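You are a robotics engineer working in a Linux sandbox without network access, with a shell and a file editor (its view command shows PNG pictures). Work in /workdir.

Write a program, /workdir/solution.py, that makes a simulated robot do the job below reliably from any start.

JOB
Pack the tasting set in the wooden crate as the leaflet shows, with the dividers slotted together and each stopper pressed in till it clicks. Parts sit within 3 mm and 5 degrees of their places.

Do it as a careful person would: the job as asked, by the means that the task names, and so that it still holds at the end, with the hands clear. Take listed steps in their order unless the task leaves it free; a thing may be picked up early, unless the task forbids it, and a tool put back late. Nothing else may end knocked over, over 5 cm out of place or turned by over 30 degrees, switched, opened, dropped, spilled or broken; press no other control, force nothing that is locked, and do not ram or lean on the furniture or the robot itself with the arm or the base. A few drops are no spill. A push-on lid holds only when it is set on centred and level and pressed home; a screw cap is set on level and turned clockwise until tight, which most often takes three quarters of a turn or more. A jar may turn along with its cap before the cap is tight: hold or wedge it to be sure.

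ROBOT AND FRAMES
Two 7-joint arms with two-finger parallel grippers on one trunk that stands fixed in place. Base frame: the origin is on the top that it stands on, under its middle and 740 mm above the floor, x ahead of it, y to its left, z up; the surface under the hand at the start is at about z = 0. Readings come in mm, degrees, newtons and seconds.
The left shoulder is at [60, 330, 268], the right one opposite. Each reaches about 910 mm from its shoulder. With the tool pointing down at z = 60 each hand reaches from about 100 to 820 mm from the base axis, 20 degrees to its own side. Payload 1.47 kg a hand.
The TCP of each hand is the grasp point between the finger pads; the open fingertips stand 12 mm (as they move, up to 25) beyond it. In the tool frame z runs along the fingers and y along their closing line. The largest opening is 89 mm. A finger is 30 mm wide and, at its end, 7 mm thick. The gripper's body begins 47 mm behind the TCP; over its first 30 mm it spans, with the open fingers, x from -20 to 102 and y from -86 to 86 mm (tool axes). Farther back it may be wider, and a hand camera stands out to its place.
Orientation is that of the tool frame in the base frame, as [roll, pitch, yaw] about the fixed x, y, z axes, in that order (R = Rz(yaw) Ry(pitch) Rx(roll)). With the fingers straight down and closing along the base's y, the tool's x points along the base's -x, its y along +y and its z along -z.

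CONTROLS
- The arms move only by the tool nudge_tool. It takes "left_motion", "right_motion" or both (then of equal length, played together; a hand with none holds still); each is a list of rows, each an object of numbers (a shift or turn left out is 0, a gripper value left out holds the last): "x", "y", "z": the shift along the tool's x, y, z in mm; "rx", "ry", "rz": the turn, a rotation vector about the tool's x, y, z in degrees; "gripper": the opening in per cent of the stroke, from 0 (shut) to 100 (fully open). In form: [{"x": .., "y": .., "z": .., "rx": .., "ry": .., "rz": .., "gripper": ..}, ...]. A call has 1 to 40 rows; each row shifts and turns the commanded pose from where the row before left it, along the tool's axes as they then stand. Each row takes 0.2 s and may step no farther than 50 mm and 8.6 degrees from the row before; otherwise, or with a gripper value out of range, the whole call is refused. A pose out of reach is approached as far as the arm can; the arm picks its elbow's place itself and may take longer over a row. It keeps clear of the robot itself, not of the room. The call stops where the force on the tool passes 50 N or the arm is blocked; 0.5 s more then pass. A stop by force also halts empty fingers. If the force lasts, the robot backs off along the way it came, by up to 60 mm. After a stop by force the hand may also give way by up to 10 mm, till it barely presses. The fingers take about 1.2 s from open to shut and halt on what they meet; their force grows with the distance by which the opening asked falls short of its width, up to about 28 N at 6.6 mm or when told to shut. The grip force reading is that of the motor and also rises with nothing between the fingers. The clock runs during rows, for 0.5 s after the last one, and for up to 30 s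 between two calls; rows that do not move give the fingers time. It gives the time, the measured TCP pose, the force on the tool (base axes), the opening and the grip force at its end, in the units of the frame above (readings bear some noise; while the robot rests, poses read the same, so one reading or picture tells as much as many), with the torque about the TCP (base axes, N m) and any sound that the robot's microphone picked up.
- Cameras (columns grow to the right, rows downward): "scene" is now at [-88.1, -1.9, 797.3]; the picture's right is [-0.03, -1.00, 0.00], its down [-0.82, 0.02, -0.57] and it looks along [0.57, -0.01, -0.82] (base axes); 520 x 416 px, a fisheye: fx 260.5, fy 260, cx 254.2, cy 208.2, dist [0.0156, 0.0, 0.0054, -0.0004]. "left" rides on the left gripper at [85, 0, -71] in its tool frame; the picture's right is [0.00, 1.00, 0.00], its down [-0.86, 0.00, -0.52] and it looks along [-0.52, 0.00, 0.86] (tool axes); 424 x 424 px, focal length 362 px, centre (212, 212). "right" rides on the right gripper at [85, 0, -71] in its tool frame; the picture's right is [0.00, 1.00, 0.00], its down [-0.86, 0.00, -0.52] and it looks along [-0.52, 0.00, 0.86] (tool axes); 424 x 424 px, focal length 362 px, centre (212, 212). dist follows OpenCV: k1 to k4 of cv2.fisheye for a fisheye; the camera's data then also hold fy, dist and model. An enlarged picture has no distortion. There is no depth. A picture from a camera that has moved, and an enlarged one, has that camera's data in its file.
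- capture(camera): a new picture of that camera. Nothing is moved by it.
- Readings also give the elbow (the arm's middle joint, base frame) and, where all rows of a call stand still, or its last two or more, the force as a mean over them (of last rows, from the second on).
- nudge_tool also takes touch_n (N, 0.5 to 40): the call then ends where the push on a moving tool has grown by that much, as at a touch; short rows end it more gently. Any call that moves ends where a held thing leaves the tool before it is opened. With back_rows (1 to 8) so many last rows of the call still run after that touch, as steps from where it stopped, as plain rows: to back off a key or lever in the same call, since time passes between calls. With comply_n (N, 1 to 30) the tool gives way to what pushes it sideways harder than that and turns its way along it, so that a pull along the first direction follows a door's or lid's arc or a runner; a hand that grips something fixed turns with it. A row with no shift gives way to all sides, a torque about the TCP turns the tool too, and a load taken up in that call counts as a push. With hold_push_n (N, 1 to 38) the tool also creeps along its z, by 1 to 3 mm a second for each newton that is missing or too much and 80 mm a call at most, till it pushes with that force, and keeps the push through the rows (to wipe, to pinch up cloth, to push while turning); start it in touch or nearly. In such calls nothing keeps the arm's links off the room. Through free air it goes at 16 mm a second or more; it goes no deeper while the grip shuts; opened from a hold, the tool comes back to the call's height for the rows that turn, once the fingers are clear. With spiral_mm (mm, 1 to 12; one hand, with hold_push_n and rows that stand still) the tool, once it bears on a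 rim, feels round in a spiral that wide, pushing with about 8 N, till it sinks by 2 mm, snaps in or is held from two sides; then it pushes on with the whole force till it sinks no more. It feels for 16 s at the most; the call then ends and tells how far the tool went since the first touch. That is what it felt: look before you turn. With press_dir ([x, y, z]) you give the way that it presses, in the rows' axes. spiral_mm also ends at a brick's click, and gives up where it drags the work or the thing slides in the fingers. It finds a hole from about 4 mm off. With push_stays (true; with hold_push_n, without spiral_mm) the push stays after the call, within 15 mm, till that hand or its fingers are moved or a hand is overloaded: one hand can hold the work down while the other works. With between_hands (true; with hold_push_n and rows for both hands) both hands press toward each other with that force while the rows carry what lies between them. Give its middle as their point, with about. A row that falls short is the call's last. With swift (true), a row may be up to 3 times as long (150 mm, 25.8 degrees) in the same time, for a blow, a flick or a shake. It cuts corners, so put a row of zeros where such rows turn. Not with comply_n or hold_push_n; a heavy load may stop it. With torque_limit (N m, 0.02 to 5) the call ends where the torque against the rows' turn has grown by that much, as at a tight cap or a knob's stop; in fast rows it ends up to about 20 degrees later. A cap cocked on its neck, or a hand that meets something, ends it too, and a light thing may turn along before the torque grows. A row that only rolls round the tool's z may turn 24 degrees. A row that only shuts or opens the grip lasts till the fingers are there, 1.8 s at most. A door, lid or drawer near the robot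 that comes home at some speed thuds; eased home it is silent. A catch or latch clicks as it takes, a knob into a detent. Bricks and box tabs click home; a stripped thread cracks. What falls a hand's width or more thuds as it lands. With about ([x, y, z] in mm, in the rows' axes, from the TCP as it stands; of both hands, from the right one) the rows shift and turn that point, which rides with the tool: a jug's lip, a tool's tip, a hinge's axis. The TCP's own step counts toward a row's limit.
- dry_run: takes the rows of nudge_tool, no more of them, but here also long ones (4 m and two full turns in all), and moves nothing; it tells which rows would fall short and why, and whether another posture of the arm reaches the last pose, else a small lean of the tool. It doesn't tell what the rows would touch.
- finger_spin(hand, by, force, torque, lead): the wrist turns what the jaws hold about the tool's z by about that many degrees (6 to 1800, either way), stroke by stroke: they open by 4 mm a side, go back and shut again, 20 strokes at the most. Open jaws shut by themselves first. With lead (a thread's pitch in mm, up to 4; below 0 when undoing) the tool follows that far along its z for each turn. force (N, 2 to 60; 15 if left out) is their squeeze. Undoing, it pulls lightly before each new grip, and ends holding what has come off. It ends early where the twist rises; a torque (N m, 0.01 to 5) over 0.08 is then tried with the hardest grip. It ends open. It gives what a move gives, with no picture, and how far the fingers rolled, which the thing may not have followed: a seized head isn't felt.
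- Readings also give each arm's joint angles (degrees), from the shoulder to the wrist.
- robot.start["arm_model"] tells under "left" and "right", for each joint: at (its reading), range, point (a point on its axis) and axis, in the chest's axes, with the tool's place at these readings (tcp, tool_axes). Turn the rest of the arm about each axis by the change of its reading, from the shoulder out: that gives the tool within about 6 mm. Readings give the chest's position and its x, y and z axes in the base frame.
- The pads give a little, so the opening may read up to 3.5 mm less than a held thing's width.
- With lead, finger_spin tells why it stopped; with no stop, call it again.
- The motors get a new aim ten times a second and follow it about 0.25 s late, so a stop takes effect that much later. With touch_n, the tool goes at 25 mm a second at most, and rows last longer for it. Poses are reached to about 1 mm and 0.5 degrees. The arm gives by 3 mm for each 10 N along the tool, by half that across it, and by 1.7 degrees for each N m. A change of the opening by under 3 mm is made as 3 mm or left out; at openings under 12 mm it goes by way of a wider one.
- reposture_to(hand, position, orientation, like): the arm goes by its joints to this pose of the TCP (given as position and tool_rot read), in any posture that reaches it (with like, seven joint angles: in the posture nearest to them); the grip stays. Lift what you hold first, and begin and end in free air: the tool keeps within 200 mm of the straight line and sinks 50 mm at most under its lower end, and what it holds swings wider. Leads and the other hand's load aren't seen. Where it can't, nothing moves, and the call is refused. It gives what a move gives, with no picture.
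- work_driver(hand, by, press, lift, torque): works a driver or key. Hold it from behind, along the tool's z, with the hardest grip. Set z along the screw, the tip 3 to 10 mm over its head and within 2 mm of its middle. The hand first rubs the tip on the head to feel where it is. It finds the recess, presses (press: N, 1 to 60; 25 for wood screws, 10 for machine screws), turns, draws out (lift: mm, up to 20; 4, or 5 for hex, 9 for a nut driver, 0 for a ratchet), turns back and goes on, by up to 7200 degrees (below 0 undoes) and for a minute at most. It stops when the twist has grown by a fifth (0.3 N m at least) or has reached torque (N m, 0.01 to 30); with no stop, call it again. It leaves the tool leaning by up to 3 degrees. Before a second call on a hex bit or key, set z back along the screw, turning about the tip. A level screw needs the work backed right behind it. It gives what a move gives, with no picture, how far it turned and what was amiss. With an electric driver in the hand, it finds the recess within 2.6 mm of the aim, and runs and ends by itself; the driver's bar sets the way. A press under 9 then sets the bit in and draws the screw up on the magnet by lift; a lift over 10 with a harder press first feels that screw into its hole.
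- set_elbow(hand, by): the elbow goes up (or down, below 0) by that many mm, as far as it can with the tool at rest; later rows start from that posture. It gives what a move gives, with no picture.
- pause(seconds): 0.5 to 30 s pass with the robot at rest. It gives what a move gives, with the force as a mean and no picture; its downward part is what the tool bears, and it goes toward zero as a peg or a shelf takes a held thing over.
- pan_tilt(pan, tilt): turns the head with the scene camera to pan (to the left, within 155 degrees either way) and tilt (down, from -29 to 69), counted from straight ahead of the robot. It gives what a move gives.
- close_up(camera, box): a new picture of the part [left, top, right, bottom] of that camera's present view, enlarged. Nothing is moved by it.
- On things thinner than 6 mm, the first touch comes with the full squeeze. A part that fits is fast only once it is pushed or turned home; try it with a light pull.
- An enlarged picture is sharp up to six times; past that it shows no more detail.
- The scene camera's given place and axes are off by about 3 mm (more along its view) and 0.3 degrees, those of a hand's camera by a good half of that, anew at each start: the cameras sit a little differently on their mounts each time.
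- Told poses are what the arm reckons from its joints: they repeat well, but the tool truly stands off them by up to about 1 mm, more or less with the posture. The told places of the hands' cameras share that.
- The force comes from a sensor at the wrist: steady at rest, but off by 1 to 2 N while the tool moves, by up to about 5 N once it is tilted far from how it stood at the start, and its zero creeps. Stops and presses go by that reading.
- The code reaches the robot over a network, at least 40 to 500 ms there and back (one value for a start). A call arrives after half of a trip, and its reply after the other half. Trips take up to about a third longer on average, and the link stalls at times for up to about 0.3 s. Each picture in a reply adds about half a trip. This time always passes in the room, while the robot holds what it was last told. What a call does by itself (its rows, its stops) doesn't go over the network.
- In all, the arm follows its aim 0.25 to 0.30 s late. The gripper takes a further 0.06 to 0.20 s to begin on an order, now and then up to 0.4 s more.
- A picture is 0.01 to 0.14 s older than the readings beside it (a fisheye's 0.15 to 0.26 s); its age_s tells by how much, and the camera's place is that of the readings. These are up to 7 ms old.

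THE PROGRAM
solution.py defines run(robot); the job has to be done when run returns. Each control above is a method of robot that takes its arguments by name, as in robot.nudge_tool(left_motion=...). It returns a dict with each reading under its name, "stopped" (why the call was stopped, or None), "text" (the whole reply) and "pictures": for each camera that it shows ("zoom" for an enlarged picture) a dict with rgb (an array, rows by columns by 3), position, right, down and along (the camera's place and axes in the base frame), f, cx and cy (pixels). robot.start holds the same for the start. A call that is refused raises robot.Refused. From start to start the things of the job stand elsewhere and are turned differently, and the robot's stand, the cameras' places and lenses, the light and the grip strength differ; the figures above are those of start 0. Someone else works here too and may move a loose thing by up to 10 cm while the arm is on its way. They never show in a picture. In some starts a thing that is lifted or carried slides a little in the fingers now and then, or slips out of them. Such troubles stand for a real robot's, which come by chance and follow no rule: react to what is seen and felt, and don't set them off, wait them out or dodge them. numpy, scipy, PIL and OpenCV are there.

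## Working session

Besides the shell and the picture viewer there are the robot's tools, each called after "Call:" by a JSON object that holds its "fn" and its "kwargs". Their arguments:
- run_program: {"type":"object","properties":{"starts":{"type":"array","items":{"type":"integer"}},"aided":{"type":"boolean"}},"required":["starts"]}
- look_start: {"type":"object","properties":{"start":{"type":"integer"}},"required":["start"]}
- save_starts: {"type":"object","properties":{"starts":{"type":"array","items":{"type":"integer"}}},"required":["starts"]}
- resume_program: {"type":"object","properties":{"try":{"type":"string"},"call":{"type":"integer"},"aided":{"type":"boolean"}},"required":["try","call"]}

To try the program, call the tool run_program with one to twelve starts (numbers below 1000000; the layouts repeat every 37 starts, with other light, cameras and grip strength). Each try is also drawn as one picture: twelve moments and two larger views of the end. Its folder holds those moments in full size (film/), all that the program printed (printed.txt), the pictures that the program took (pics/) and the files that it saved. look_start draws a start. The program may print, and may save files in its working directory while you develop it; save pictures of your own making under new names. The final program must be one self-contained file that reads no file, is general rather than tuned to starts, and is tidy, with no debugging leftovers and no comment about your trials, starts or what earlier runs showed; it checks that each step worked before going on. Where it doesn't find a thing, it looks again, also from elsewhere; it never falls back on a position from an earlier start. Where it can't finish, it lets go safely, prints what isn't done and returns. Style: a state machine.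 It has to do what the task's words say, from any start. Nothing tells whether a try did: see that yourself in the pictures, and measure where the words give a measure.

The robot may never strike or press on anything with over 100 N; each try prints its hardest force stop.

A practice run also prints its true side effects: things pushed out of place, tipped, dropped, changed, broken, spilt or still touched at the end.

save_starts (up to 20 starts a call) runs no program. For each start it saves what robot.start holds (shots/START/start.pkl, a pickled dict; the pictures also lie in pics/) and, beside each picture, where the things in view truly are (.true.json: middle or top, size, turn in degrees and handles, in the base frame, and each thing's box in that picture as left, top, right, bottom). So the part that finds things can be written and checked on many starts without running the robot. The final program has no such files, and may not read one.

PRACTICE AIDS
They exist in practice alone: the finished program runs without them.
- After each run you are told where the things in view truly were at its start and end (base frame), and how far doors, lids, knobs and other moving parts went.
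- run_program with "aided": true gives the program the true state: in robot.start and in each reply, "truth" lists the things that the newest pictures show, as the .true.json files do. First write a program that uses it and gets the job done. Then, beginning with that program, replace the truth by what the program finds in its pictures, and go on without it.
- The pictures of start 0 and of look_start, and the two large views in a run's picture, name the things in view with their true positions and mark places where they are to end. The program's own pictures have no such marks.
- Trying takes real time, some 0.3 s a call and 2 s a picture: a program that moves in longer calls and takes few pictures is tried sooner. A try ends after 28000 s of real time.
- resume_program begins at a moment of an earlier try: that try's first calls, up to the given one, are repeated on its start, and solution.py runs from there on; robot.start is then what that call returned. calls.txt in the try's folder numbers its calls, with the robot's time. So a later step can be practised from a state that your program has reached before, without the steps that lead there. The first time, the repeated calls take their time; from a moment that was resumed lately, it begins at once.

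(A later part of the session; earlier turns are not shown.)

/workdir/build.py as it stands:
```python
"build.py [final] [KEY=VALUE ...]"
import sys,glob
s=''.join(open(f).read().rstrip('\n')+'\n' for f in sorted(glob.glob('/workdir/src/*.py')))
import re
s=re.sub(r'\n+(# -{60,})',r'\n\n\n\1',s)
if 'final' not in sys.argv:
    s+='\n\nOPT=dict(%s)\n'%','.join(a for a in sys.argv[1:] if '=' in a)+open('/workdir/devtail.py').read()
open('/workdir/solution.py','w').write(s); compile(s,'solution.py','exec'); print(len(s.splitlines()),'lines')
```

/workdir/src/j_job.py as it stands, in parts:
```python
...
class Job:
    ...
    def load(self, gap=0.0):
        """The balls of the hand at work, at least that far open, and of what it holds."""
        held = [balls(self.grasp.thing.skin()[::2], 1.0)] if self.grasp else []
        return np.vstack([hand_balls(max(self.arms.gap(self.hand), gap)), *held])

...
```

```bash
cd /workdir && grep -c REFUSED runs/04[2-9]*/log.txt | grep -v ":0"; python3 - <<'EOF'
import pickle,numpy as np
first,calls=pickle.load(open('/workdir/runs/049_start263/calls.pkl','rb'))
for i in list(range(1505,1556))+list(range(1716,1745)):
    n,kw,r=calls[i]
    if n=='reposture_to': print(i,n,np.round(kw['position']),np.round(kw['orientation']),np.round(kw['like']), r if isinstance(r,str) else ('OK',r['right_joint angles']))
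    elif isinstance(r,dict) and n=='pause': print(i,n,r['right_position'],r['right_joint angles'])
EOF
```

```text
runs/042_start198/log.txt:42
runs/049_start261/log.txt:1
runs/049_start263/log.txt:42
1508 pause [359.7, -334.6, 290.3] [16.5, -36.8, -13.3, 138.2, -8.0, 77.9, -127.3]
1509 reposture_to [ 360. -335.  290.] [180.   0. 135.] [ 85. -22. -67. 114. 159. -76.  70.] ('OK', [83.3, -20.9, -66.4, 113.5, 160.4, -76.0, 68.1])
1512 pause [209.1, -331.9, 149.9] [57.7, -40.2, -36.3, 159.1, 153.3, -58.1, 88.4]
1520 pause [207.1, -333.6, 150.0] [57.4, -40.9, -36.2, 159.6, 153.1, -58.4, 88.4]
1524 pause [359.4, -337.4, 290.3] [82.2, -20.7, -65.9, 113.7, 160.5, -75.8, 68.0]
1525 reposture_to [ 360. -337.  290.] [180.   0. 135.] [  -1.  -35.   -0.  138.   -0.   77. -136.] it found no way there; nothing moved
1528 pause [420.3, -338.1, 339.7] [116.3, -21.9, -96.2, 91.7, 158.3, -86.0, 66.4]
1529 reposture_to [ 420. -339.  340.] [180.   0. 135.] [  -1.  -23.   -0.  121.   -0.   82. -136.] it found no way there; nothing moved
1532 pause [360.0, -337.5, 289.9] [74.9, -15.3, -63.5, 113.1, 165.7, -74.3, 121.4]
1533 reposture_to [ 360. -337.  290.] [180.  -0.  75.] [ -1. -35.   0. 138.   0.  77. -76.] it found no way there; nothing moved
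1538 pause [419.9, -338.1, 339.9] [116.2, -21.5, -96.3, 91.8, 158.5, -86.0, 126.1]
1539 reposture_to [ 420. -339.  340.] [180.  -0.  75.] [ -1. -23.  -0. 121.  -0.  82. -76.] it found no way there; nothing moved
1544 pause [359.8, -337.0, 289.9] [84.6, -22.2, -66.7, 113.7, 159.0, -76.4, 9.9]
1545 reposture_to [ 360. -337.  290.] [ 180.   -0. -165.] [-12. -36.   8. 138.   5.  77. 159.] it found no way there; nothing moved
1548 pause [420.4, -339.0, 340.3] [116.4, -22.5, -95.6, 91.5, 157.6, -86.6, 7.0]
1549 reposture_to [ 420. -339.  340.] [ 180.   -0. -165.] [-12. -23.   9. 121.   4.  82. 160.] it found no way there; nothing moved
1554 pause [360.4, -337.1, 290.5] [82.1, -19.7, -66.5, 113.2, 161.4, -75.7, 6.7]
1555 reposture_to [ 360. -337.  290.] [ 180.   -0. -165.] [-12. -36.   8. 138.   5.  77. 159.] it found no way there; nothing moved
1716 pause [419.8, -338.2, 340.2] [115.2, -23.2, -93.7, 92.1, 156.9, -86.5, -52.0]
1717 reposture_to [ 420. -338.  340.] [-180.    0. -105.] [ -1. -23.  -0. 121.  -0.  82. 104.] it found no way there; nothing moved
1723 pause [424.0, -105.8, 157.0] [163.0, -50.8, -100.1, 101.4, 127.7, -75.2, -149.0]
1730 pause [423.5, -106.8, 86.4] [164.8, -54.8, -106.0, 106.4, 121.8, -67.9, -145.5]
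1734 pause [422.2, -106.4, 156.5] [162.7, -51.1, -99.5, 102.0, 127.3, -75.4, -148.9]
1740 pause [315.3, -172.0, 290.0] [126.1, -31.1, -67.2, 114.5, 151.2, -80.2, -157.4]
1741 reposture_to [ 315. -172.  290.] [180.  -0.  45.] [ 32. -35.  -0. 138.  -0.  77. -13.] ('OK', [31.1, -35.4, 0.6, 138.3, 0.3, 77.1, -13.7])
1744 pause [280.2, -52.1, 227.1] [68.2, -28.9, -12.6, 145.5, -13.7, 56.3, -136.5]
```

```bash
cd /workdir && sed -n 1,405p src/h_plan.py
```

```text
# ---------------------------------------------------------------- planning

BACK_OFF = 70.0         # a thing is looked at, and left, from this far
TRAVEL_HEIGHT = 190.0   # of the tool, with a load that clears all things
LEAN_COST = 12.0        # for each square radian
FLIP_COST = 14.0        # for a posture with the wrist flipped
SLACK = 10.0            # a plan is looked for only if it may save this much
DIVIDER_HANDS, SOLID_HANDS = {"left": 0.0, "right": 16.0}, {"right": 0.0, "left": 8.0}     # what the use of each costs
MEETING = np.array([340.0, 0, 260])     # where one hand passes a divider to the other
GUARDED = balls(np.array([[0, 25, -25], [0, -25, -25]]), 48.0)      # the fingers, as the robot keeps them off its body
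READY = {hand: np.radians([25, -25, 0, 120, 0, 85, 0]) for hand in SIDE}

# Where the pads may hold a solid: the height over its foot, the place on the pad (across, back from the tip), a cost.
GRIPS = {GLASS: [(55, 0, 7, 0), (44, 0, 10, 0.5), (30, 0, 10, 1)],
         BOTTLE: [(84, 0, 8, 0), (44, 0, 11, 1.5), (37, 0, 11, 2), (16, 0, 11, 3), (84, 8, 6, 9), (84, -8, 6, 9)],
         STOPPER: [*((18.5, x, 4, abs(x) / 3) for x in (0, 4, -4, 8, -8)),
                   (21, 0, 4, 6), (16.5, 12, 2.5, 7), (16.5, -12, 2.5, 7)]}
MOST_LEVER = {GLASS: 27.0, BOTTLE: 12.0, STOPPER: 12.0}     # held farther from its middle, it may swing


@dataclass
class Grasp:
    thing: object       # as it lies in the tool frame
    width: float
    opening: float      # the gap with which the fingers come and go
    cost: float = 0.0
    lever: float = 0.0  # from the thing's middle to the pads

    @property
    def edgewise(self):
        return isinstance(self.thing, Divider) and self.width > DIVIDER_HEIGHT / 2

    def tool_poses(self, target, reference):
        """Places and turns of the tool with which the held thing is where the target is."""
        if isinstance(self.thing, Divider):
            own = self.thing.pose.R
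        else:
            axis = self.thing.axis
            side = X if abs(axis[1]) > 0.9 else unit(Y - axis[1] * axis)
            own = np.column_stack([np.cross(side, axis), side, axis])
        R = target.frames(reference) @ own.T
        return target.p - R @ self.thing.p, R


@lru_cache(None)
def solid_grasps(shape, colour):
    """The ways to hold a solid across its axis, at every angle to the fingers, that its shape allows."""
    grasps, heights = [], np.linspace(-shape.half, shape.half, 96)
    for height, across, depth, cost in GRIPS[shape]:
        height -= shape.half
        tip = tip_reach(2 * shape.radius_at(height))
        for angle in np.radians(np.arange(-135, 136, 15)):
            axis = np.array([math.sin(angle), 0, -math.cos(angle)])
            solid = Solid(shape, colour, np.array([across, 0, tip - depth]) - height * axis, axis)
            x, _, z = solid.along(heights).T
            width = 2 * shape.radius_at(heights[(np.abs(x) < 15) & (z < tip) & (z > tip - 43)]).max()
            hand = hand_balls(width)
            room, opening = (solid.distance(hand[:, :3]) - 1.3 * hand[:, 3]).min(), 2 * shape.radius + 8
            if room > -0.6 and width < 2 * shape.radius_at(height) + 4:
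                grasps.append(Grasp(solid, width, opening, cost + 0.12 * abs(height * axis[0]), abs(height)))
    return grasps


def drag_grasps(solid):
    """To draw a solid along, any grasp will do, and with less play; a glass may also be held by its two ends."""
    grasps = [replace(grasp, opening=grasp.width + 8) for grasp in solid_grasps(solid.shape, solid.colour)]
    if solid.shape is GLASS:
        length = 2 * GLASS.half
        for across, end in product((0, 9, -9), (1, -1)):
            held = replace(solid, p=np.array([across, 0, tip_reach(length) - 9]), axis=end * Y)
            grasps.append(Grasp(held, length, length + 10, 12.0))
    return grasps


def divider_grasp(length):
    """At its middle, with the fingertips 21 mm below its top."""
    foot = (tip_reach(DIVIDER_THICKNESS) + DIVIDER_HEIGHT - 21) * Z
    return Grasp(Divider(length, Pose(foot, FINGERS_DOWN)), DIVIDER_THICKNESS, 22.0)


def grasps_at(divider, tips, closing, forward_way, width, opening):
    """The two grasps of a divider that have the fingertips at a point, and close and point along these lines."""
    tools = [Pose(tips - tip_reach(width) * forward_way, np.column_stack([np.cross(y, forward_way), y, forward_way]))
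             for y in (closing, -closing)]
    return [Grasp(divider.moved(tool.inverse()), width, opening) for tool in tools]


def spare_grasps(divider):
    """Ways to hold a fallen divider that leave the middle of its top free: across its width, or by a corner."""
    along, normal, up = divider.pose.R.T
    half, square, plumb, grasps = divider.length / 2, -np.sign(normal[2]) * normal, unit(along[2] * along - Z), []
    for part, aside, end in product((1, 0.5, 0), (52, 66, half - 18, half - 6), (1, -1)):
        z = unit(plumb + part * (square - plumb))
        if (slant := abs(up @ z)) < 0.5:
            width = DIVIDER_HEIGHT * math.sqrt(1 - slant ** 2) + DIVIDER_THICKNESS * slant
            tips = divider.middle + end * aside * along + (DIVIDER_HEIGHT / 2 * slant - 2) * z
            grasps += [replace(grasp, cost=12 * slant + 0.05 * aside)
                       for grasp in grasps_at(divider, tips, np.cross(z, along), z, width, width + 10)]
    for end, side in product((1, -1), repeat=2):
        z, corner = -unit(end * along + side * up), divider.middle + end * half * along + side * DIVIDER_HEIGHT / 2 * up
        grasps += grasps_at(divider, corner + 22 * z, normal, z, DIVIDER_THICKNESS, 22.0)
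    return grasps


@dataclass
class Station:
    """A tool pose at which a thing is taken or left, with the way out of it."""
    target: object
    pose: Pose
    way: np.ndarray
    q: np.ndarray       # the arm's posture, backed off
    cost: float

    @property
    def above(self):
        return self.pose.shifted(BACK_OFF * self.way)


@dataclass
class Plan:
    hand: str
    grasp: Grasp
    pick: Station
    put: Station
    dragged: bool = False
    handed: bool = False    # to the other hand, whose station put then is

    @property
    def cost(self):
        return self.grasp.cost + self.pick.cost + self.put.cost


def carried(balls_, p, R):
    """Where the balls of the tool frame are, for a batch of tool poses."""
    return balls_[:, :3] @ R.swapaxes(-1, -2) + p[..., None, :], balls_[:, 3]


def limb_balls(hand, q, gap):
    """The balls of a whole arm in one posture."""
    return np.vstack([balls(*arm_balls(hand, q)), balls(*carried(hand_balls(gap), *forward(hand, q)[:2]))])


def hands_for(thing):
    """The hands that may take a thing, near their shoulders also with a flipped wrist: a cost, the hand, its flip."""
    plain = [(extra, hand, 0) for hand, extra in (DIVIDER_HANDS if isinstance(thing, Divider) else SOLID_HANDS).items()]
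    return plain + [(extra + FLIP_COST, hand, 1)
                    for extra, hand, _ in plain if dist(thing.p[:2], shoulder(hand)[:2]) < 300]


def balls_apart(some, others):
    return (cdist(some[:, :3], others[:, :3]) - some[:, 3:] - others[:, 3]).min()


class Planner:
    def __init__(self, world, arms):
        self.world, self.arms = world, arms
        self.failed = {hand: [] for hand in SIDE}       # tool poses at which something went wrong

    def arm_room(self, hand, q):
        """The room of an arm in these postures; the robot gives the shoulders a wide berth, the other one most."""
        (p, R), (x, y, _), arm = forward(hand, q)[:2], shoulder(hand), arm_balls(hand, q)
        parts = (-y, 120, arm), (-y, 120, carried(hand_balls(STROKE)[::3], p, R)), (y, 64, carried(GUARDED, p, R))
        apart = [(post_distance(x, side, radius, 620, centres) - radii).min(-1)
                 for side, radius, (centres, radii) in parts]
        return np.minimum.reduce([self.world.clearance(*arm), *apart])

    def arm_cost(self, hand, q, short):
        """What postures cost; endless where they fall short, lie at a limit or touch something."""
        margin = np.degrees(joint_margin(q))
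        room = self.arm_room(hand, q)
        stretch = (rad(25) - q[..., 3]).clip(0) + (rad(15) - np.abs(q[..., 5])).clip(0)
        swing = np.abs(q - self.arms.joints(hand)).max(-1)
        cost = 0.3 * (20 - margin).clip(0) + 0.3 * (AMPLE - room) + 20 * stretch + 0.7 * swing
        return np.where((short < 1) & (margin > 5) & (room > 0), cost, np.inf)

    def station(self, hand, targets, grasp, without, least=1.5, slanted=False, flip=None):
        """The best station for any of the targets, with at least that much room.

        Its way is upright, or may be slanted with the tool. Unless told otherwise, the wrist stays as it is.
        """
        poses = [grasp.tool_poses(target, self.world.crate.R[:, 1]) for target in targets]
        p, R = (np.concatenate(part) for part in zip(*poses))
        index = np.repeat(np.arange(len(targets)), len(poses[0][0]))
        opened = hand_balls(grasp.opening)
        keep = R[:, 2, 2] < 0.04
        p, R, index = p[keep], R[keep], index[keep]
        room = self.world.clearance(*carried(np.vstack([opened, finger_balls(grasp.width)]), p, R), without)
        if not (room > least).any():
            return None
        p, R, index, room = (part[room > least] for part in (p, R, index, room))
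        flip = flip_of(self.arms.joints(hand)) if flip is None else flip
        q, short = posture(hand, p, R, flip)
        lean = np.arccos(-R[:, 2, 2].clip(-1, 1))
        cost = np.where(flip_of(q) == flip, self.arm_cost(hand, q, short) + LEAN_COST * lean ** 2, np.inf)
        cost += 3 * (np.linalg.norm(R - self.arms.tool(hand).R, axis=(1, 2)) > 0.2)
        for pose in self.failed[hand]:
            cost += 20 * (np.linalg.norm(p - pose.p, axis=1) < 25) * (np.linalg.norm(R - pose.R, axis=(1, 2)) < 0.5)
        order = np.argsort(cost + 1.2 * (8 - room).clip(0))[:min(10, np.isfinite(cost).sum())]
        options = [(i, Z, 0.0) for i in order]
        options += [(i, -R[i, :, 2], 2.0) for i in order if slanted and 0.2 < lean[i] < 1.1]
        if not options:
            return None
        order, way, extra = (np.array(part) for part in zip(*options))
        p, R, room = p[order], R[order], room[order]
        load = balls(grasp.thing.skin()[::3])
        for back in (8, 18, 32, 50, BACK_OFF):
            own = grasp.thing.distance(opened[:, :3] + back * way[:, None] @ R) - opened[:, 3]
            others = self.world.clearance(*carried(opened, p + back * way, R), without)
            room = np.minimum.reduce([room, others, 4 * own.min(1) - 3])
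            if back > 30:
                room = np.minimum(room, 4 + self.world.room(*carried(load, p + back * way, R), without).min(1))
        q, short = follow(hand, q[order], p + BACK_OFF * way, R, 2)
        extra = extra + 20 * (follow(hand, q, p + (TRAVEL_HEIGHT - p[:, 2:]).clip(0) * Z, R, 3)[1] > 1)
        cost = np.where((room > least) & (short < 1) & (flip_of(q) == flip),
                        cost[order] + extra + 1.2 * (8 - room).clip(0), np.inf)
        i = cost.argmin()
        return Station(targets[index[order[i]]], Pose(p[i], R[i]), way[i], q[i], cost[i]) if cost[i] < 70 else None

    def press_station(self, hand, top):
        """A station at which the shut fingertips are at this point."""
        spot = Solid(STOPPER, "", top - STOPPER.half * Z, Z)
        tips = Solid(STOPPER, "", (tip_reach(0) + STOPPER.half) * Z, -Z)
        grasp = Grasp(tips, 0.0, 32.0)
        return self.station(hand, [spot], grasp, spot, -20.0) or self.station(hand, [spot], grasp, spot, -20.0, flip=0)

    def plan(self, hand, flip, thing, goals, limit):
        """The best way, below a cost limit, to bring a thing to one of the goals, which all have the same tilt."""
        if isinstance(thing, Divider):
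            options = [(0.0, divider_grasp(thing.length))]
        else:
            tilts = np.array([thing.tilt, goals[0].tilt])
            options = [(grasp.cost + LEAN_COST * ((math.acos(-grasp.thing.axis[2]) - tilts) ** 2).sum(), grasp)
                       for grasp in solid_grasps(thing.shape, thing.colour)
                       if grasp.lever * np.sin(tilts).max() < MOST_LEVER[thing.shape]]
        best = None
        for bound, grasp in sorted(options, key=lambda option: option[0]):
            if bound + SLACK > limit:
                break
            pick = self.station(hand, [thing], grasp, thing, slanted=True, flip=flip)
            put = pick and grasp.cost + pick.cost < limit and self.station(hand, goals, grasp, thing, flip=flip)
            if put and Plan(hand, grasp, pick, put).cost < limit:
                best = Plan(hand, grasp, pick, put)
                limit = best.cost
        return best

    def best_plan(self, thing, stages):
        """The best plan for any of the stages: sets of goals, each with the cost of what is then left to do."""
        best, least = None, 100.0
        for later, goals in stages:
            for extra, hand, flip in hands_for(thing):
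                plan = self.plan(hand, flip, thing, goals, least - later - extra)
                if plan:
                    best, least = plan, plan.cost + later + extra
        return best

    def drag_plan(self, solid):
        """The best way to draw a solid along the table, out of a tight place."""
        world, plans = self.world, []
        shifts = np.concatenate([length * heading(np.radians(np.arange(0, 360, 30))) for length in (50, 90)])
        ways = shifts[:, None] * np.linspace(0.15, 1, 6)[:, None]
        skin = solid.skin() + ways[:, :, None]
        space = np.minimum(world.room(skin, 0.0, solid, 70.0), world.wood_distance(skin)).min(-1)
        free = (space.min(1) > 0) & (world.ground(skin).max((1, 2)) <= world.ground(solid.skin()).max())
        for (extra, hand, flip), grasp in product(hands_for(solid), drag_grasps(solid)):
            if pick := self.station(hand, [solid], grasp, solid, slanted=True, flip=flip):
                R = np.tile(pick.pose.R, (len(shifts), 1, 1))
                swept = carried(hand_balls(grasp.opening), pick.pose.p + ways, R[:, None])
                room = world.clearance(*swept, solid).min(1)
                q, short = follow(hand, np.tile(pick.q, (len(shifts), 1)), pick.above.p + shifts, R, 3)
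                cost = np.where(free & (room > 1), extra + self.arm_cost(hand, q, short) - 0.4 * space[:, -1], np.inf)
                i = cost.argmin()
                dragged = replace(solid, p=solid.p + shifts[i])
                put = Station(dragged, pick.pose.shifted(shifts[i]), pick.way, q[i], cost[i])
                plans += [Plan(hand, grasp, pick, put, dragged=True)] * int(cost[i] < np.inf)
        return min(plans, key=lambda plan: plan.cost, default=None)

    def meeting(self, giver, flip, grasp):
        """Stations in the air, if any, at which a held divider is given and taken, with both hands leaning alike."""
        hands, grasps = (giver, OTHER[giver]), (grasp, divider_grasp(grasp.thing.length))
        give, take = (each.thing.pose.inverse() for each in grasps)
        R = about_z(np.radians(np.arange(0, 360, 20))) @ between(unit(give.R[:, 2] + take.R[:, 2]), -Z)
        p, options = MEETING - DIVIDER_HEIGHT / 2 * R[:, :, 2], []
        dividers = [Divider(grasp.thing.length, pose) for pose in map(Pose, p, R)]
        for tools in ((give, take), (give, flat_pose(0, 0, 0, math.pi) @ take)):
            stations = []
            for hand, tool in zip(hands, tools):
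                at, axes = p + R @ tool.p, R @ tool.R
                ways, (q, short) = -2.2 * axes[:, :, 2], posture(hand, at, axes, flip * (hand == giver))
                back, also_short = follow(hand, q, at + BACK_OFF * ways, axes, 4)
                costs = self.arm_cost(hand, q, short) + self.arm_cost(hand, back, also_short)
                stations.append([*map(Station, dividers, map(Pose, at, axes), ways, q, costs)])
            for pair in zip(*stations):
                limbs = (limb_balls(hand, station.q, each.opening) for hand, station, each in zip(hands, pair, grasps))
                if (cost := pair[0].cost + pair[1].cost) < np.inf and (room := balls_apart(*limbs)) > 6:
                    options.append((cost - 0.5 * min(room, 30), pair))
        return min(options, key=lambda option: option[0], default=(0, None))[1]

    def rescue_plan(self, divider, goal):
        """The best way to take a fallen divider anyhow, so that the other hand can take it over and seat it."""
        plans = []
        for extra, hand, flip in hands_for(divider):
            if put := self.station(OTHER[hand], [goal], divider_grasp(divider.length), divider, flip=0):
                plans += [Plan(hand, replace(grasp, cost=grasp.cost + extra), pick, put, handed=True)
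                          for grasp in spare_grasps(divider)
                          if (pick := self.station(hand, [divider], grasp, divider, slanted=True, flip=flip))]
        plans.sort(key=lambda plan: plan.cost)
        return next((plan for plan in plans if self.meeting(plan.hand, flip_of(plan.pick.q), plan.grasp)), None)

    def push_plan(self, divider, goal):
        """The best way to push a fallen divider lengthwise with shut fingers, till it can be taken."""
        world, plans = self.world, []
        for end, aside, length, (twist, behind) in product((1, -1), (0, 8, -8), (34, 70), ((90, 20), (0, 11))):
            way = unit(-end * divider.pose.R[:, 0] * [1, 1, 0])
            edge = divider.middle + end * divider.length / 2 * divider.pose.R[:, 0]
            tips = edge - behind * way + aside * np.cross(Z, way)
            tips[2] = max(tips[2] - 6, world.ground(tips[None], False)[0] + 2)
            pushed = divider.moved(Pose(length * way, np.eye(3)))
            shifts = np.linspace(0.2, 1, 5)[:, None] * (length + 4) * way
            if world.wood_distance(pushed.skin()).min() < min(0, world.wood_distance(divider.skin()).min()) - 1:
                continue
            grasps = grasps_at(divider, tips, about_z(rad(twist)) @ way, -Z, 0.0, 0.0)
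            for (extra, hand, flip), grasp in product(hands_for(divider), grasps):
                pick = self.station(hand, [divider], grasp, divider, flip=flip)
                swept = pick and carried(hand_balls(0), pick.pose.p + shifts, pick.pose.R)
                if pick and world.clearance(*swept, divider).min() > 1:
                    cost = extra + 0.2 * length + 0.3 * abs(aside)
                    put = Station(pushed, pick.pose.shifted(shifts[-1]), Z, pick.q, cost)
                    plans.append(Plan(hand, grasp, pick, put))
        plans.sort(key=lambda plan: plan.cost)
        later = Planner(copy(world), self.arms)
        later.world.dividers = [other for other in world.dividers if other is not divider]
        return next((plan for plan in plans[:8] if later.rescue_plan(plan.put.target, goal)), None)

    def shift_plan(self, thing, goal):
        """A way to shift a thing that can't be lifted where it lies, if there is one."""
        if isinstance(thing, Solid):
            return self.drag_plan(thing)
        return self.push_plan(thing, goal) if thing.fallen else None

    def resting_goals(self, solid, shun=None):
        """Stages on the table: standing, and lying or a little above that."""
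        spots = self.world.spots(solid, 5, shun) if isinstance(solid, Solid) else []
        if not spots:
            return []
        height, rise = solid.shape.stances[1]
        axes = math.cos(rise) * heading(np.radians(np.arange(90, 271, 45))) + math.sin(rise) * Z
        stages = [(20, [replace(solid, p=spot + (solid.shape.half + 1) * Z, axis=Z) for spot in spots])]
        for drop in (1, 6, 11) if solid.shape is STOPPER else (1,):
            lying = [replace(solid, p=spot + (height + drop) * Z, axis=axis) for spot in spots[:3] for axis in axes]
            stages.append((42 + drop, lying))
        return stages

    def refuge(self, hand, grasp):
        """A station at which to get rid of a held thing on a free spot, if there is one."""
        stages = self.resting_goals(grasp.thing.moved(self.arms.tool(hand)))
        return next(filter(None, (self.station(hand, goals, grasp, None, 0.0) for _, goals in stages)), None)

    def viewpoint(self, hand, point, tried, taken):
        """A tool pose from which the hand's camera sees a point closely, from a side that is still missing."""
        yaws = np.radians(np.arange(0, 360, 20))
        R = np.concatenate([tool_down(yaws, rad(dip) - CAMERA_DIP) for dip in (50, 66)])
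        sight = R @ [-math.cos(CAMERA_DIP), 0, math.sin(CAMERA_DIP)]
        p = point - 290 * sight - R @ CAMERA_AT
        q, short = posture(hand, p, R)
        line_of_sight = point - np.arange(50, 200, 12)[:, None] * sight[:, None]
        hidden = np.minimum(self.world.room(line_of_sight, 0.0), self.world.wood_distance(line_of_sight)).min(1)
        cost = self.arm_cost(hand, q, short) + np.repeat([0, 2], len(yaws)) + (12 - hidden).clip(0)
        cost[self.world.clearance(*carried(hand_balls(STROKE), p, R)) < 12] = np.inf
        for pose in tried:
            apart = np.abs(wrap(np.tile(yaws, 2) - pose.yaw - math.pi))
            cost += np.where(apart < rad(30), np.inf,
                             12 * (rad(110) - apart).clip(0) * any(pose is other for other in taken))
        i = cost.argmin()
        return Pose(p[i], R[i]) if cost[i] < np.inf else None

    def route(self, hand, goal, q_goal, load, floor):
        """Poses that lead to the goal: up, across as low as there is room above the floor, and down."""
        start, q_start = self.arms.tool(hand), self.arms.joints(hand)
        if flip_of(q_start) != flip_of(q_goal):
            return None
        for knots in ([q_goal], [READY[hand], q_goal])[:1 if flip_of(q_goal) else 2]:
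            knots.insert(0, written_like(q_start, knots[0]))
            q = np.vstack(knots[:1] + [np.linspace(a, b, 2 + int(np.abs(a - b).max() / rad(4)))[1:]
                                       for a, b in zip(knots, knots[1:])])
            p, R = forward(hand, q)[:2]
            part = np.linspace(0, 1, len(q))[:, None]
            p += (1 - part) * (start.p - p[0]) + part * (goal.p - p[-1])
            R[0], R[-1], p[:, 2] = start.R, goal.R, np.linspace(start.p[2], goal.p[2], len(q))
            centres, radii = carried(load, p, R)
            ends = self.world.clearance(centres[[0, -1]], radii).min()
            lowest = (p[:, 2] - (centres[..., 2] - radii).min(1)).max() + floor
            levels = lowest + np.array([0, 20, 45, 75, 110, 150, 200, 260])
            for least, level in product((12, min(ends, 12) - 2), levels):
                across = np.column_stack([p[:, :2], p[:, 2].clip(level)])
                legs = [np.linspace(start.p, across[0], 5)[:-1], across, np.linspace(across[-1], goal.p, 5)[1:]]
                path, at = np.vstack(legs), np.r_[[0] * 4, 0:len(q), [-1] * 4]
                room = self.world.clearance(*carried(load, path, R[at]))
                needed = min(ends, 12) - 2 if level < p[[0, -1], 2].max() else least
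                if room.min() > min(ends, 8) - 2 and room[4:-4].min() > needed:
                    postures, short = follow(hand, q[at], path, R[at], 3)
                    if short.max() < 3 and self.arm_room(hand, postures).min() > 0:
                        return [start, *map(Pose, across, R), goal]
        return None
```

```bash
cd /workdir && python3 - <<'EOF'
import pickle,numpy as np,glob
def flip(q): return abs(q[4])>125 and q[5]<0
from collections import Counter
c=Counter()
for d in sorted(glob.glob('/workdir/runs/04[2-9]*/calls.pkl')):
    first,calls=pickle.load(open(d,'rb')); last=first
    for i,(n,kw,r) in enumerate(calls):
        if n=='reposture_to':
            h=kw['hand']; a=flip(last[h+'_joint angles']); b=flip(kw['like']); held=2<last[h+'_finger_gap']<50 and last[h+'_finger_force']>10
            if a!=b:
                c[h,'from flipped' if a else 'to flipped',round(last[h+'_finger_gap']/10)*10 if held else 'empty','refused' if isinstance(r,str) else 'ok']+=1
                if held: print(d[14:26],i,h,a,b,last[h+'_finger_gap'],isinstance(r,str)) if not isinstance(r,str) else 0
        if isinstance(r,dict) and 'left_position' in r: last=r
print(*c.items(),sep='\n')
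EOF
```

```text
(('left', 'to flipped', 'empty', 'ok'), 59)
(('left', 'from flipped', 'empty', 'ok'), 59)
(('right', 'to flipped', 'empty', 'ok'), 44)
(('right', 'from flipped', 'empty', 'ok'), 44)
(('right', 'from flipped', 40, 'refused'), 84)
```

```bash
cd /workdir && grep -n -B12 -m1 REFUSED runs/042_start198/log.txt | cut -c1-220; grep -v "crate \|fit track\|offset" runs/042_start198/log.txt | awk '/REFUSED/{f=1} f' | grep -v REFUSED | head -50 | cut -c1-200
```

```text
117-372/650 STATE seat_solid cpu 35
118-375/658   lower -0.1 xy [ 0.2 -0.2] F [0.3, -0.4, 1.6]
119-380/662   crate sight_crate [316.5  82.2] -90.0 q0.65 [array([315.,  80.])]
120-380/662   crate sight_crate [315.4  81.6] -89.8 q0.57 [array([315.,  80.])]
121-380/662   offset green bottle [-0.1  0.6] q0.68 err [ 0.6  0.2 -0.5] tilt 0
122-380/662 STATE choose cpu 36
123-380/662   plan orange bottle [ 201.5 -379.5   21.2] ax [0.06, -1.0, 0.01] right b75 w44 c2/7/25 lean 14/75 way [0. 0. 1.] to orange bottle [ 560.  -430.    48.5] ax [0.0, 0.0, 1.0]
124-380/662 STATE take cpu 40
125-385/681   REPOSTURE right
126-392/688   fit track orange bottle [ 201.4 -379.8   21.2] ax [0.04, -1.0, 0.01] moved [-0.2 -0.3  0. ] 1deg q0.50 err [ 0.4  0.2 -0.8] tilt 90
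127-397/698   gap 43.1
128-401/702 STATE carry cpu 40
129:405/707 REFUSED reposture_to it found no way there; nothing moved
432/742   NO WAY [ 549.  -433.   118.4]
463/788   NO WAY [ 150. -760.  350.]
500/853   NO WAY [ 150. -760.  350.]
500/853 TROUBLE carry no way leads there
500/853 STATE recover cpu 41
531/892   NO WAY [ 549.  -328.   118.4]
536/904 STATE set_down cpu 41
541/913   lower -1.5 xy [0.9 0.8] F [1.4, -1.5, 1.1]
551/930   REPOSTURE right
556/936   drift right [ 19.  -2. -16.  -0. -12.   0.  13.] [-45. -47.  -1. 160.   4.  74.  32.]
566/948   identify 3 views; unseen [] 
      orange bottle [ 202.1 -378.6   21.3] ax [0.05, -1.0, 0.02] q0.50 err [ 0.1  0.4 -0.7] tilt 90
566/948 STATE choose cpu 42
566/948   plan orange bottle [ 202.1 -378.6   21.3] ax [0.05, -1.0, 0.02] right b75 w44 c2/7/26 lean 14/75 way [0. 0. 1.] to orange bottle [ 560.  -325.    48.5] ax [0.0, 0.0, 1.0]
566/948 STATE take cpu 46
571/966   REPOSTURE right
583/982   gap 43.1
586/985 STATE carry cpu 46
615/1024   NO WAY [ 548.8 -328.1  117.6]
648/1072   NO WAY [ 150. -760.  350.]
684/1135   NO WAY [ 150. -760.  350.]
684/1135 TROUBLE carry no way leads there
684/1135 STATE recover cpu 47
690/1146 STATE set_down cpu 47
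694/1153   lower 0.5 xy [-0.3 -0.4] F [2.5, -0.6, 1.9]
697/1157 STATE choose cpu 47
697/1157   plan orange bottle [ 470.  -370.    47.5] ax [0.0, 0.0, 1.0] right b0 w23 c0/5/5 lean 0/0 way [0. 0. 1.] to orange bottle [258.  166.8  63.5] ax [0.0, 0.0, 1.0]
697/1157 STATE take cpu 47
701/1169   REPOSTURE right
712/1187   gap 22.9
715/1190 STATE carry cpu 48
723/1201 STATE seat_solid cpu 48
727/1209   lower -0.1 xy [0.7 0.1] F [0.3, -1.0, 0.9]
733/1215 STATE choose cpu 48
733/1215 STATE centre cpu 48
733/1215   plan orange bottle [260.8 165.6  62.5] ax [0.0, 0.0, 1.0] right b0 w23 c0/1/1 lean 0/0 way [0. 0. 1.] to orange bottle [258.9 166.9  62.5] ax [0.0, 0.0, 1.0]
740/1222 STATE choose cpu 49
740/1222   plan stopper [177.2  25.3  24. ] ax [0.0, 0.0, 1.0] right b0 w24 c0/4/1 lean 0/0 way [0. 0. 1.] to stopper [373.6 167.3 120. ] ax [0.0, 0.0, 1.0]
740/1222 STATE take cpu 49
749/1235   gap 24.0
754/1239 STATE carry cpu 49
762/1246 STATE seat_stopper cpu 50
767/1256   lower 1.0 xy [-0.4  0.6] F [0.3, -1.5, 1.2]
770/1261 STATE choose cpu 50
770/1261 STATE press_stopper cpu 50
776/1268   gap 0.0
780/1275   lower 1.5 xy [0.7 0.9] F [0.7, -1.1, 1.1]
781/1276   shift [ 0.   0.1 -2.5] [372.8 169.3 147.5] F [ 0.5 -2.   3.9]
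782/1277   shift [-0.1 -0.2 -2.5] [372.6 169.3 147.3] F [ 0.6 -2.4  8. ]
783/1278   shift [-0.  -0.4 -2.5] [373.  169.8 147.2] F [-0.4 -3.4 10.9]
```

```bash
cd /workdir && python3 build.py most=14 sdrop=1
```

```text
3018 lines
```

Call:
{"fn": "run_program", "kwargs": {"starts": [264,267], "aided": true}}

```text
start 264: the program ran to its end; ended at 2821 s after 1830 calls; force stops 0; side effects: none; picture: runs/050_start264/film.png
truly, at the start (base frame, mm): wooden crate middle [365.0, 130.0, 35.0], turned -90.0 degrees; long divider middle [405.0, 398.0, 32.0], turned -90.0 degrees; long divider middle [445.0, 398.0, 32.0], turned -90.0 degrees; short divider middle [285.0, 390.0, 32.0], turned -90.0 degrees; short divider middle [325.0, 390.0, 32.0], turned -90.0 degrees; short divider middle [365.0, 390.0, 32.0], turned -90.0 degrees; blue bottle middle [357.0, -234.0, 57.0], turned 90.0 degrees; blue shot glass middle [270.0, -42.0, 39.0], turned 90.0 degrees; blue shot glass middle [357.0, -106.0, 39.0], turned 90.0 degrees; blue shot glass middle [444.0, -170.0, 39.0], turned 90.0 degrees; green bottle middle [570.0, -253.0, 22.0], turned 87.0 degrees; green shot glass middle [110.0, -215.0, 30.0], turned -9.0 degrees; green shot glass middle [357.0, -42.0, 39.0], turned 90.0 degrees; green shot glass middle [444.0, -106.0, 39.0], turned 90.0 degrees; orange bottle middle [294.0, -187.0, 57.0], turned -67.0 degrees; orange shot glass middle [444.0, -42.0, 39.0], turned 90.0 degrees
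truly, at the end (base frame, mm): wooden crate middle [364.0, 130.0, 35.0], turned -90.0 degrees; long divider middle [392.0, 129.0, 38.0], turned -90.0 degrees; long divider middle [335.0, 130.0, 38.0], turned -90.0 degrees; short divider middle [364.0, 187.0, 38.0], turned 179.0 degrees; short divider middle [364.0, 130.0, 38.0], turned 179.0 degrees; short divider middle [364.0, 73.0, 38.0], turned 180.0 degrees; blue bottle middle [421.0, 216.0, 63.0], turned 91.0 degrees; blue shot glass middle [421.0, 158.0, 45.0], turned 90.0 degrees; blue shot glass middle [421.0, 102.0, 45.0], turned 134.0 degrees; blue shot glass middle [421.0, 45.0, 45.0], turned 75.0 degrees; green bottle middle [365.0, 215.0, 63.0], turned -32.0 degrees; green shot glass middle [362.0, 46.0, 45.0], turned 5.0 degrees; green shot glass middle [363.0, 160.0, 45.0], turned 75.0 degrees; green shot glass middle [370.0, 94.0, 45.0], turned 8.0 degrees; orange bottle middle [308.0, 217.0, 63.0], turned -68.0 degrees; orange shot glass middle [307.0, 160.0, 45.0], turned -155.0 degrees
Trouble in state carry: dropped
Trouble in state carry: dropped
Trouble in state carry: dropped
Trouble in state carry: dropped
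Trouble in state take: the orange glass isn't seen where it was
Trouble in state take: the orange glass isn't seen where it was
Trouble in state take: the orange glass isn't seen where it was
Trouble in state take: the fingers didn't get hold of the green glass
Not done: green glass not packed
calls 1830 clock 2820.6 cpu 191

start 267: the program ran to its end; ended at 3747 s after 2519 calls; force stops 0; side effects: none; picture: runs/050_start267/film.png
truly, at the start (base frame, mm): wooden crate middle [365.0, 80.0, 35.0], turned -90.0 degrees; long divider middle [405.0, 348.0, 32.0], turned -90.0 degrees; long divider middle [445.0, 348.0, 32.0], turned -90.0 degrees; short divider middle [285.0, 340.0, 32.0], turned -90.0 degrees; short divider middle [325.0, 340.0, 32.0], turned -90.0 degrees; short divider middle [365.0, 340.0, 32.0], turned -90.0 degrees; blue bottle middle [357.0, -284.0, 57.0], turned 90.0 degrees; blue shot glass middle [270.0, -92.0, 39.0], turned 90.0 degrees; blue shot glass middle [357.0, -156.0, 39.0], turned 90.0 degrees; blue shot glass middle [444.0, -244.0, 39.0], turned 158.0 degrees; green bottle middle [463.0, -379.0, 22.0], turned 6.0 degrees; green shot glass middle [98.0, -209.0, 30.0], turned -80.0 degrees; green shot glass middle [357.0, -92.0, 39.0], turned 90.0 degrees; green shot glass middle [475.0, -157.0, 39.0], turned 134.0 degrees; orange bottle middle [277.0, -157.0, 57.0], turned 82.0 degrees; orange shot glass middle [444.0, -92.0, 39.0], turned 90.0 degrees
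truly, at the end (base frame, mm): wooden crate middle [366.0, 81.0, 35.0], turned -90.0 degrees; long divider middle [395.0, 82.0, 38.0], turned -90.0 degrees; long divider middle [338.0, 82.0, 38.0], turned -90.0 degrees; short divider middle [367.0, 138.0, 38.0], turned 180.0 degrees; short divider middle [367.0, 82.0, 38.0], turned 180.0 degrees; short divider middle [366.0, 24.0, 38.0], turned 180.0 degrees; blue bottle middle [424.0, 166.0, 63.0], turned 79.0 degrees; blue shot glass middle [424.0, 109.0, 45.0], turned 80.0 degrees; blue shot glass middle [423.0, 53.0, 45.0], turned 135.0 degrees; blue shot glass middle [361.0, -8.0, 45.0], turned 102.0 degrees; green bottle middle [367.0, 168.0, 63.0], turned 3.0 degrees; green shot glass middle [426.0, -265.0, 39.0], turned -154.0 degrees; green shot glass middle [366.0, 109.0, 45.0], turned 90.0 degrees; green shot glass middle [367.0, 53.0, 45.0], turned -166.0 degrees; orange bottle middle [311.0, 167.0, 63.0], turned 82.0 degrees; orange shot glass middle [309.0, 109.0, 45.0], turned 90.0 degrees
Trouble in state carry: stopped in row 5 (left hand): the held thing left the tool; the commanded pose is now the measured one
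Trouble in state carry: dropped
Trouble in state take: the orange bottle isn't seen where it was
Trouble in state take: stopped in row 5 (right hand): the held thing left the tool; the commanded pose is now the measured one
Trouble in state take: the stopper isn't seen where it was
Trouble in state carry: dropped
Trouble in state carry: dropped
Trouble in state carry: dropped
Trouble in state take: the blue glass isn't seen where it was
Trouble in state take: the blue glass isn't seen where it was
Trouble in state take: stopped in row 5 (right hand): the held thing left the tool; the commanded pose is now the measured one
Trouble in state take: the orange glass isn't seen where it was
Trouble in state take: stopped in row 5 (right hand): the held thing left the tool; the commanded pose is now the measured one
Trouble in state choose: nothing of this step can be reached
Trouble in state choose: nothing of this step can be reached
Not done: green glass not packed, blue glass not packed
calls 2519 clock 3746.7 cpu 357
```

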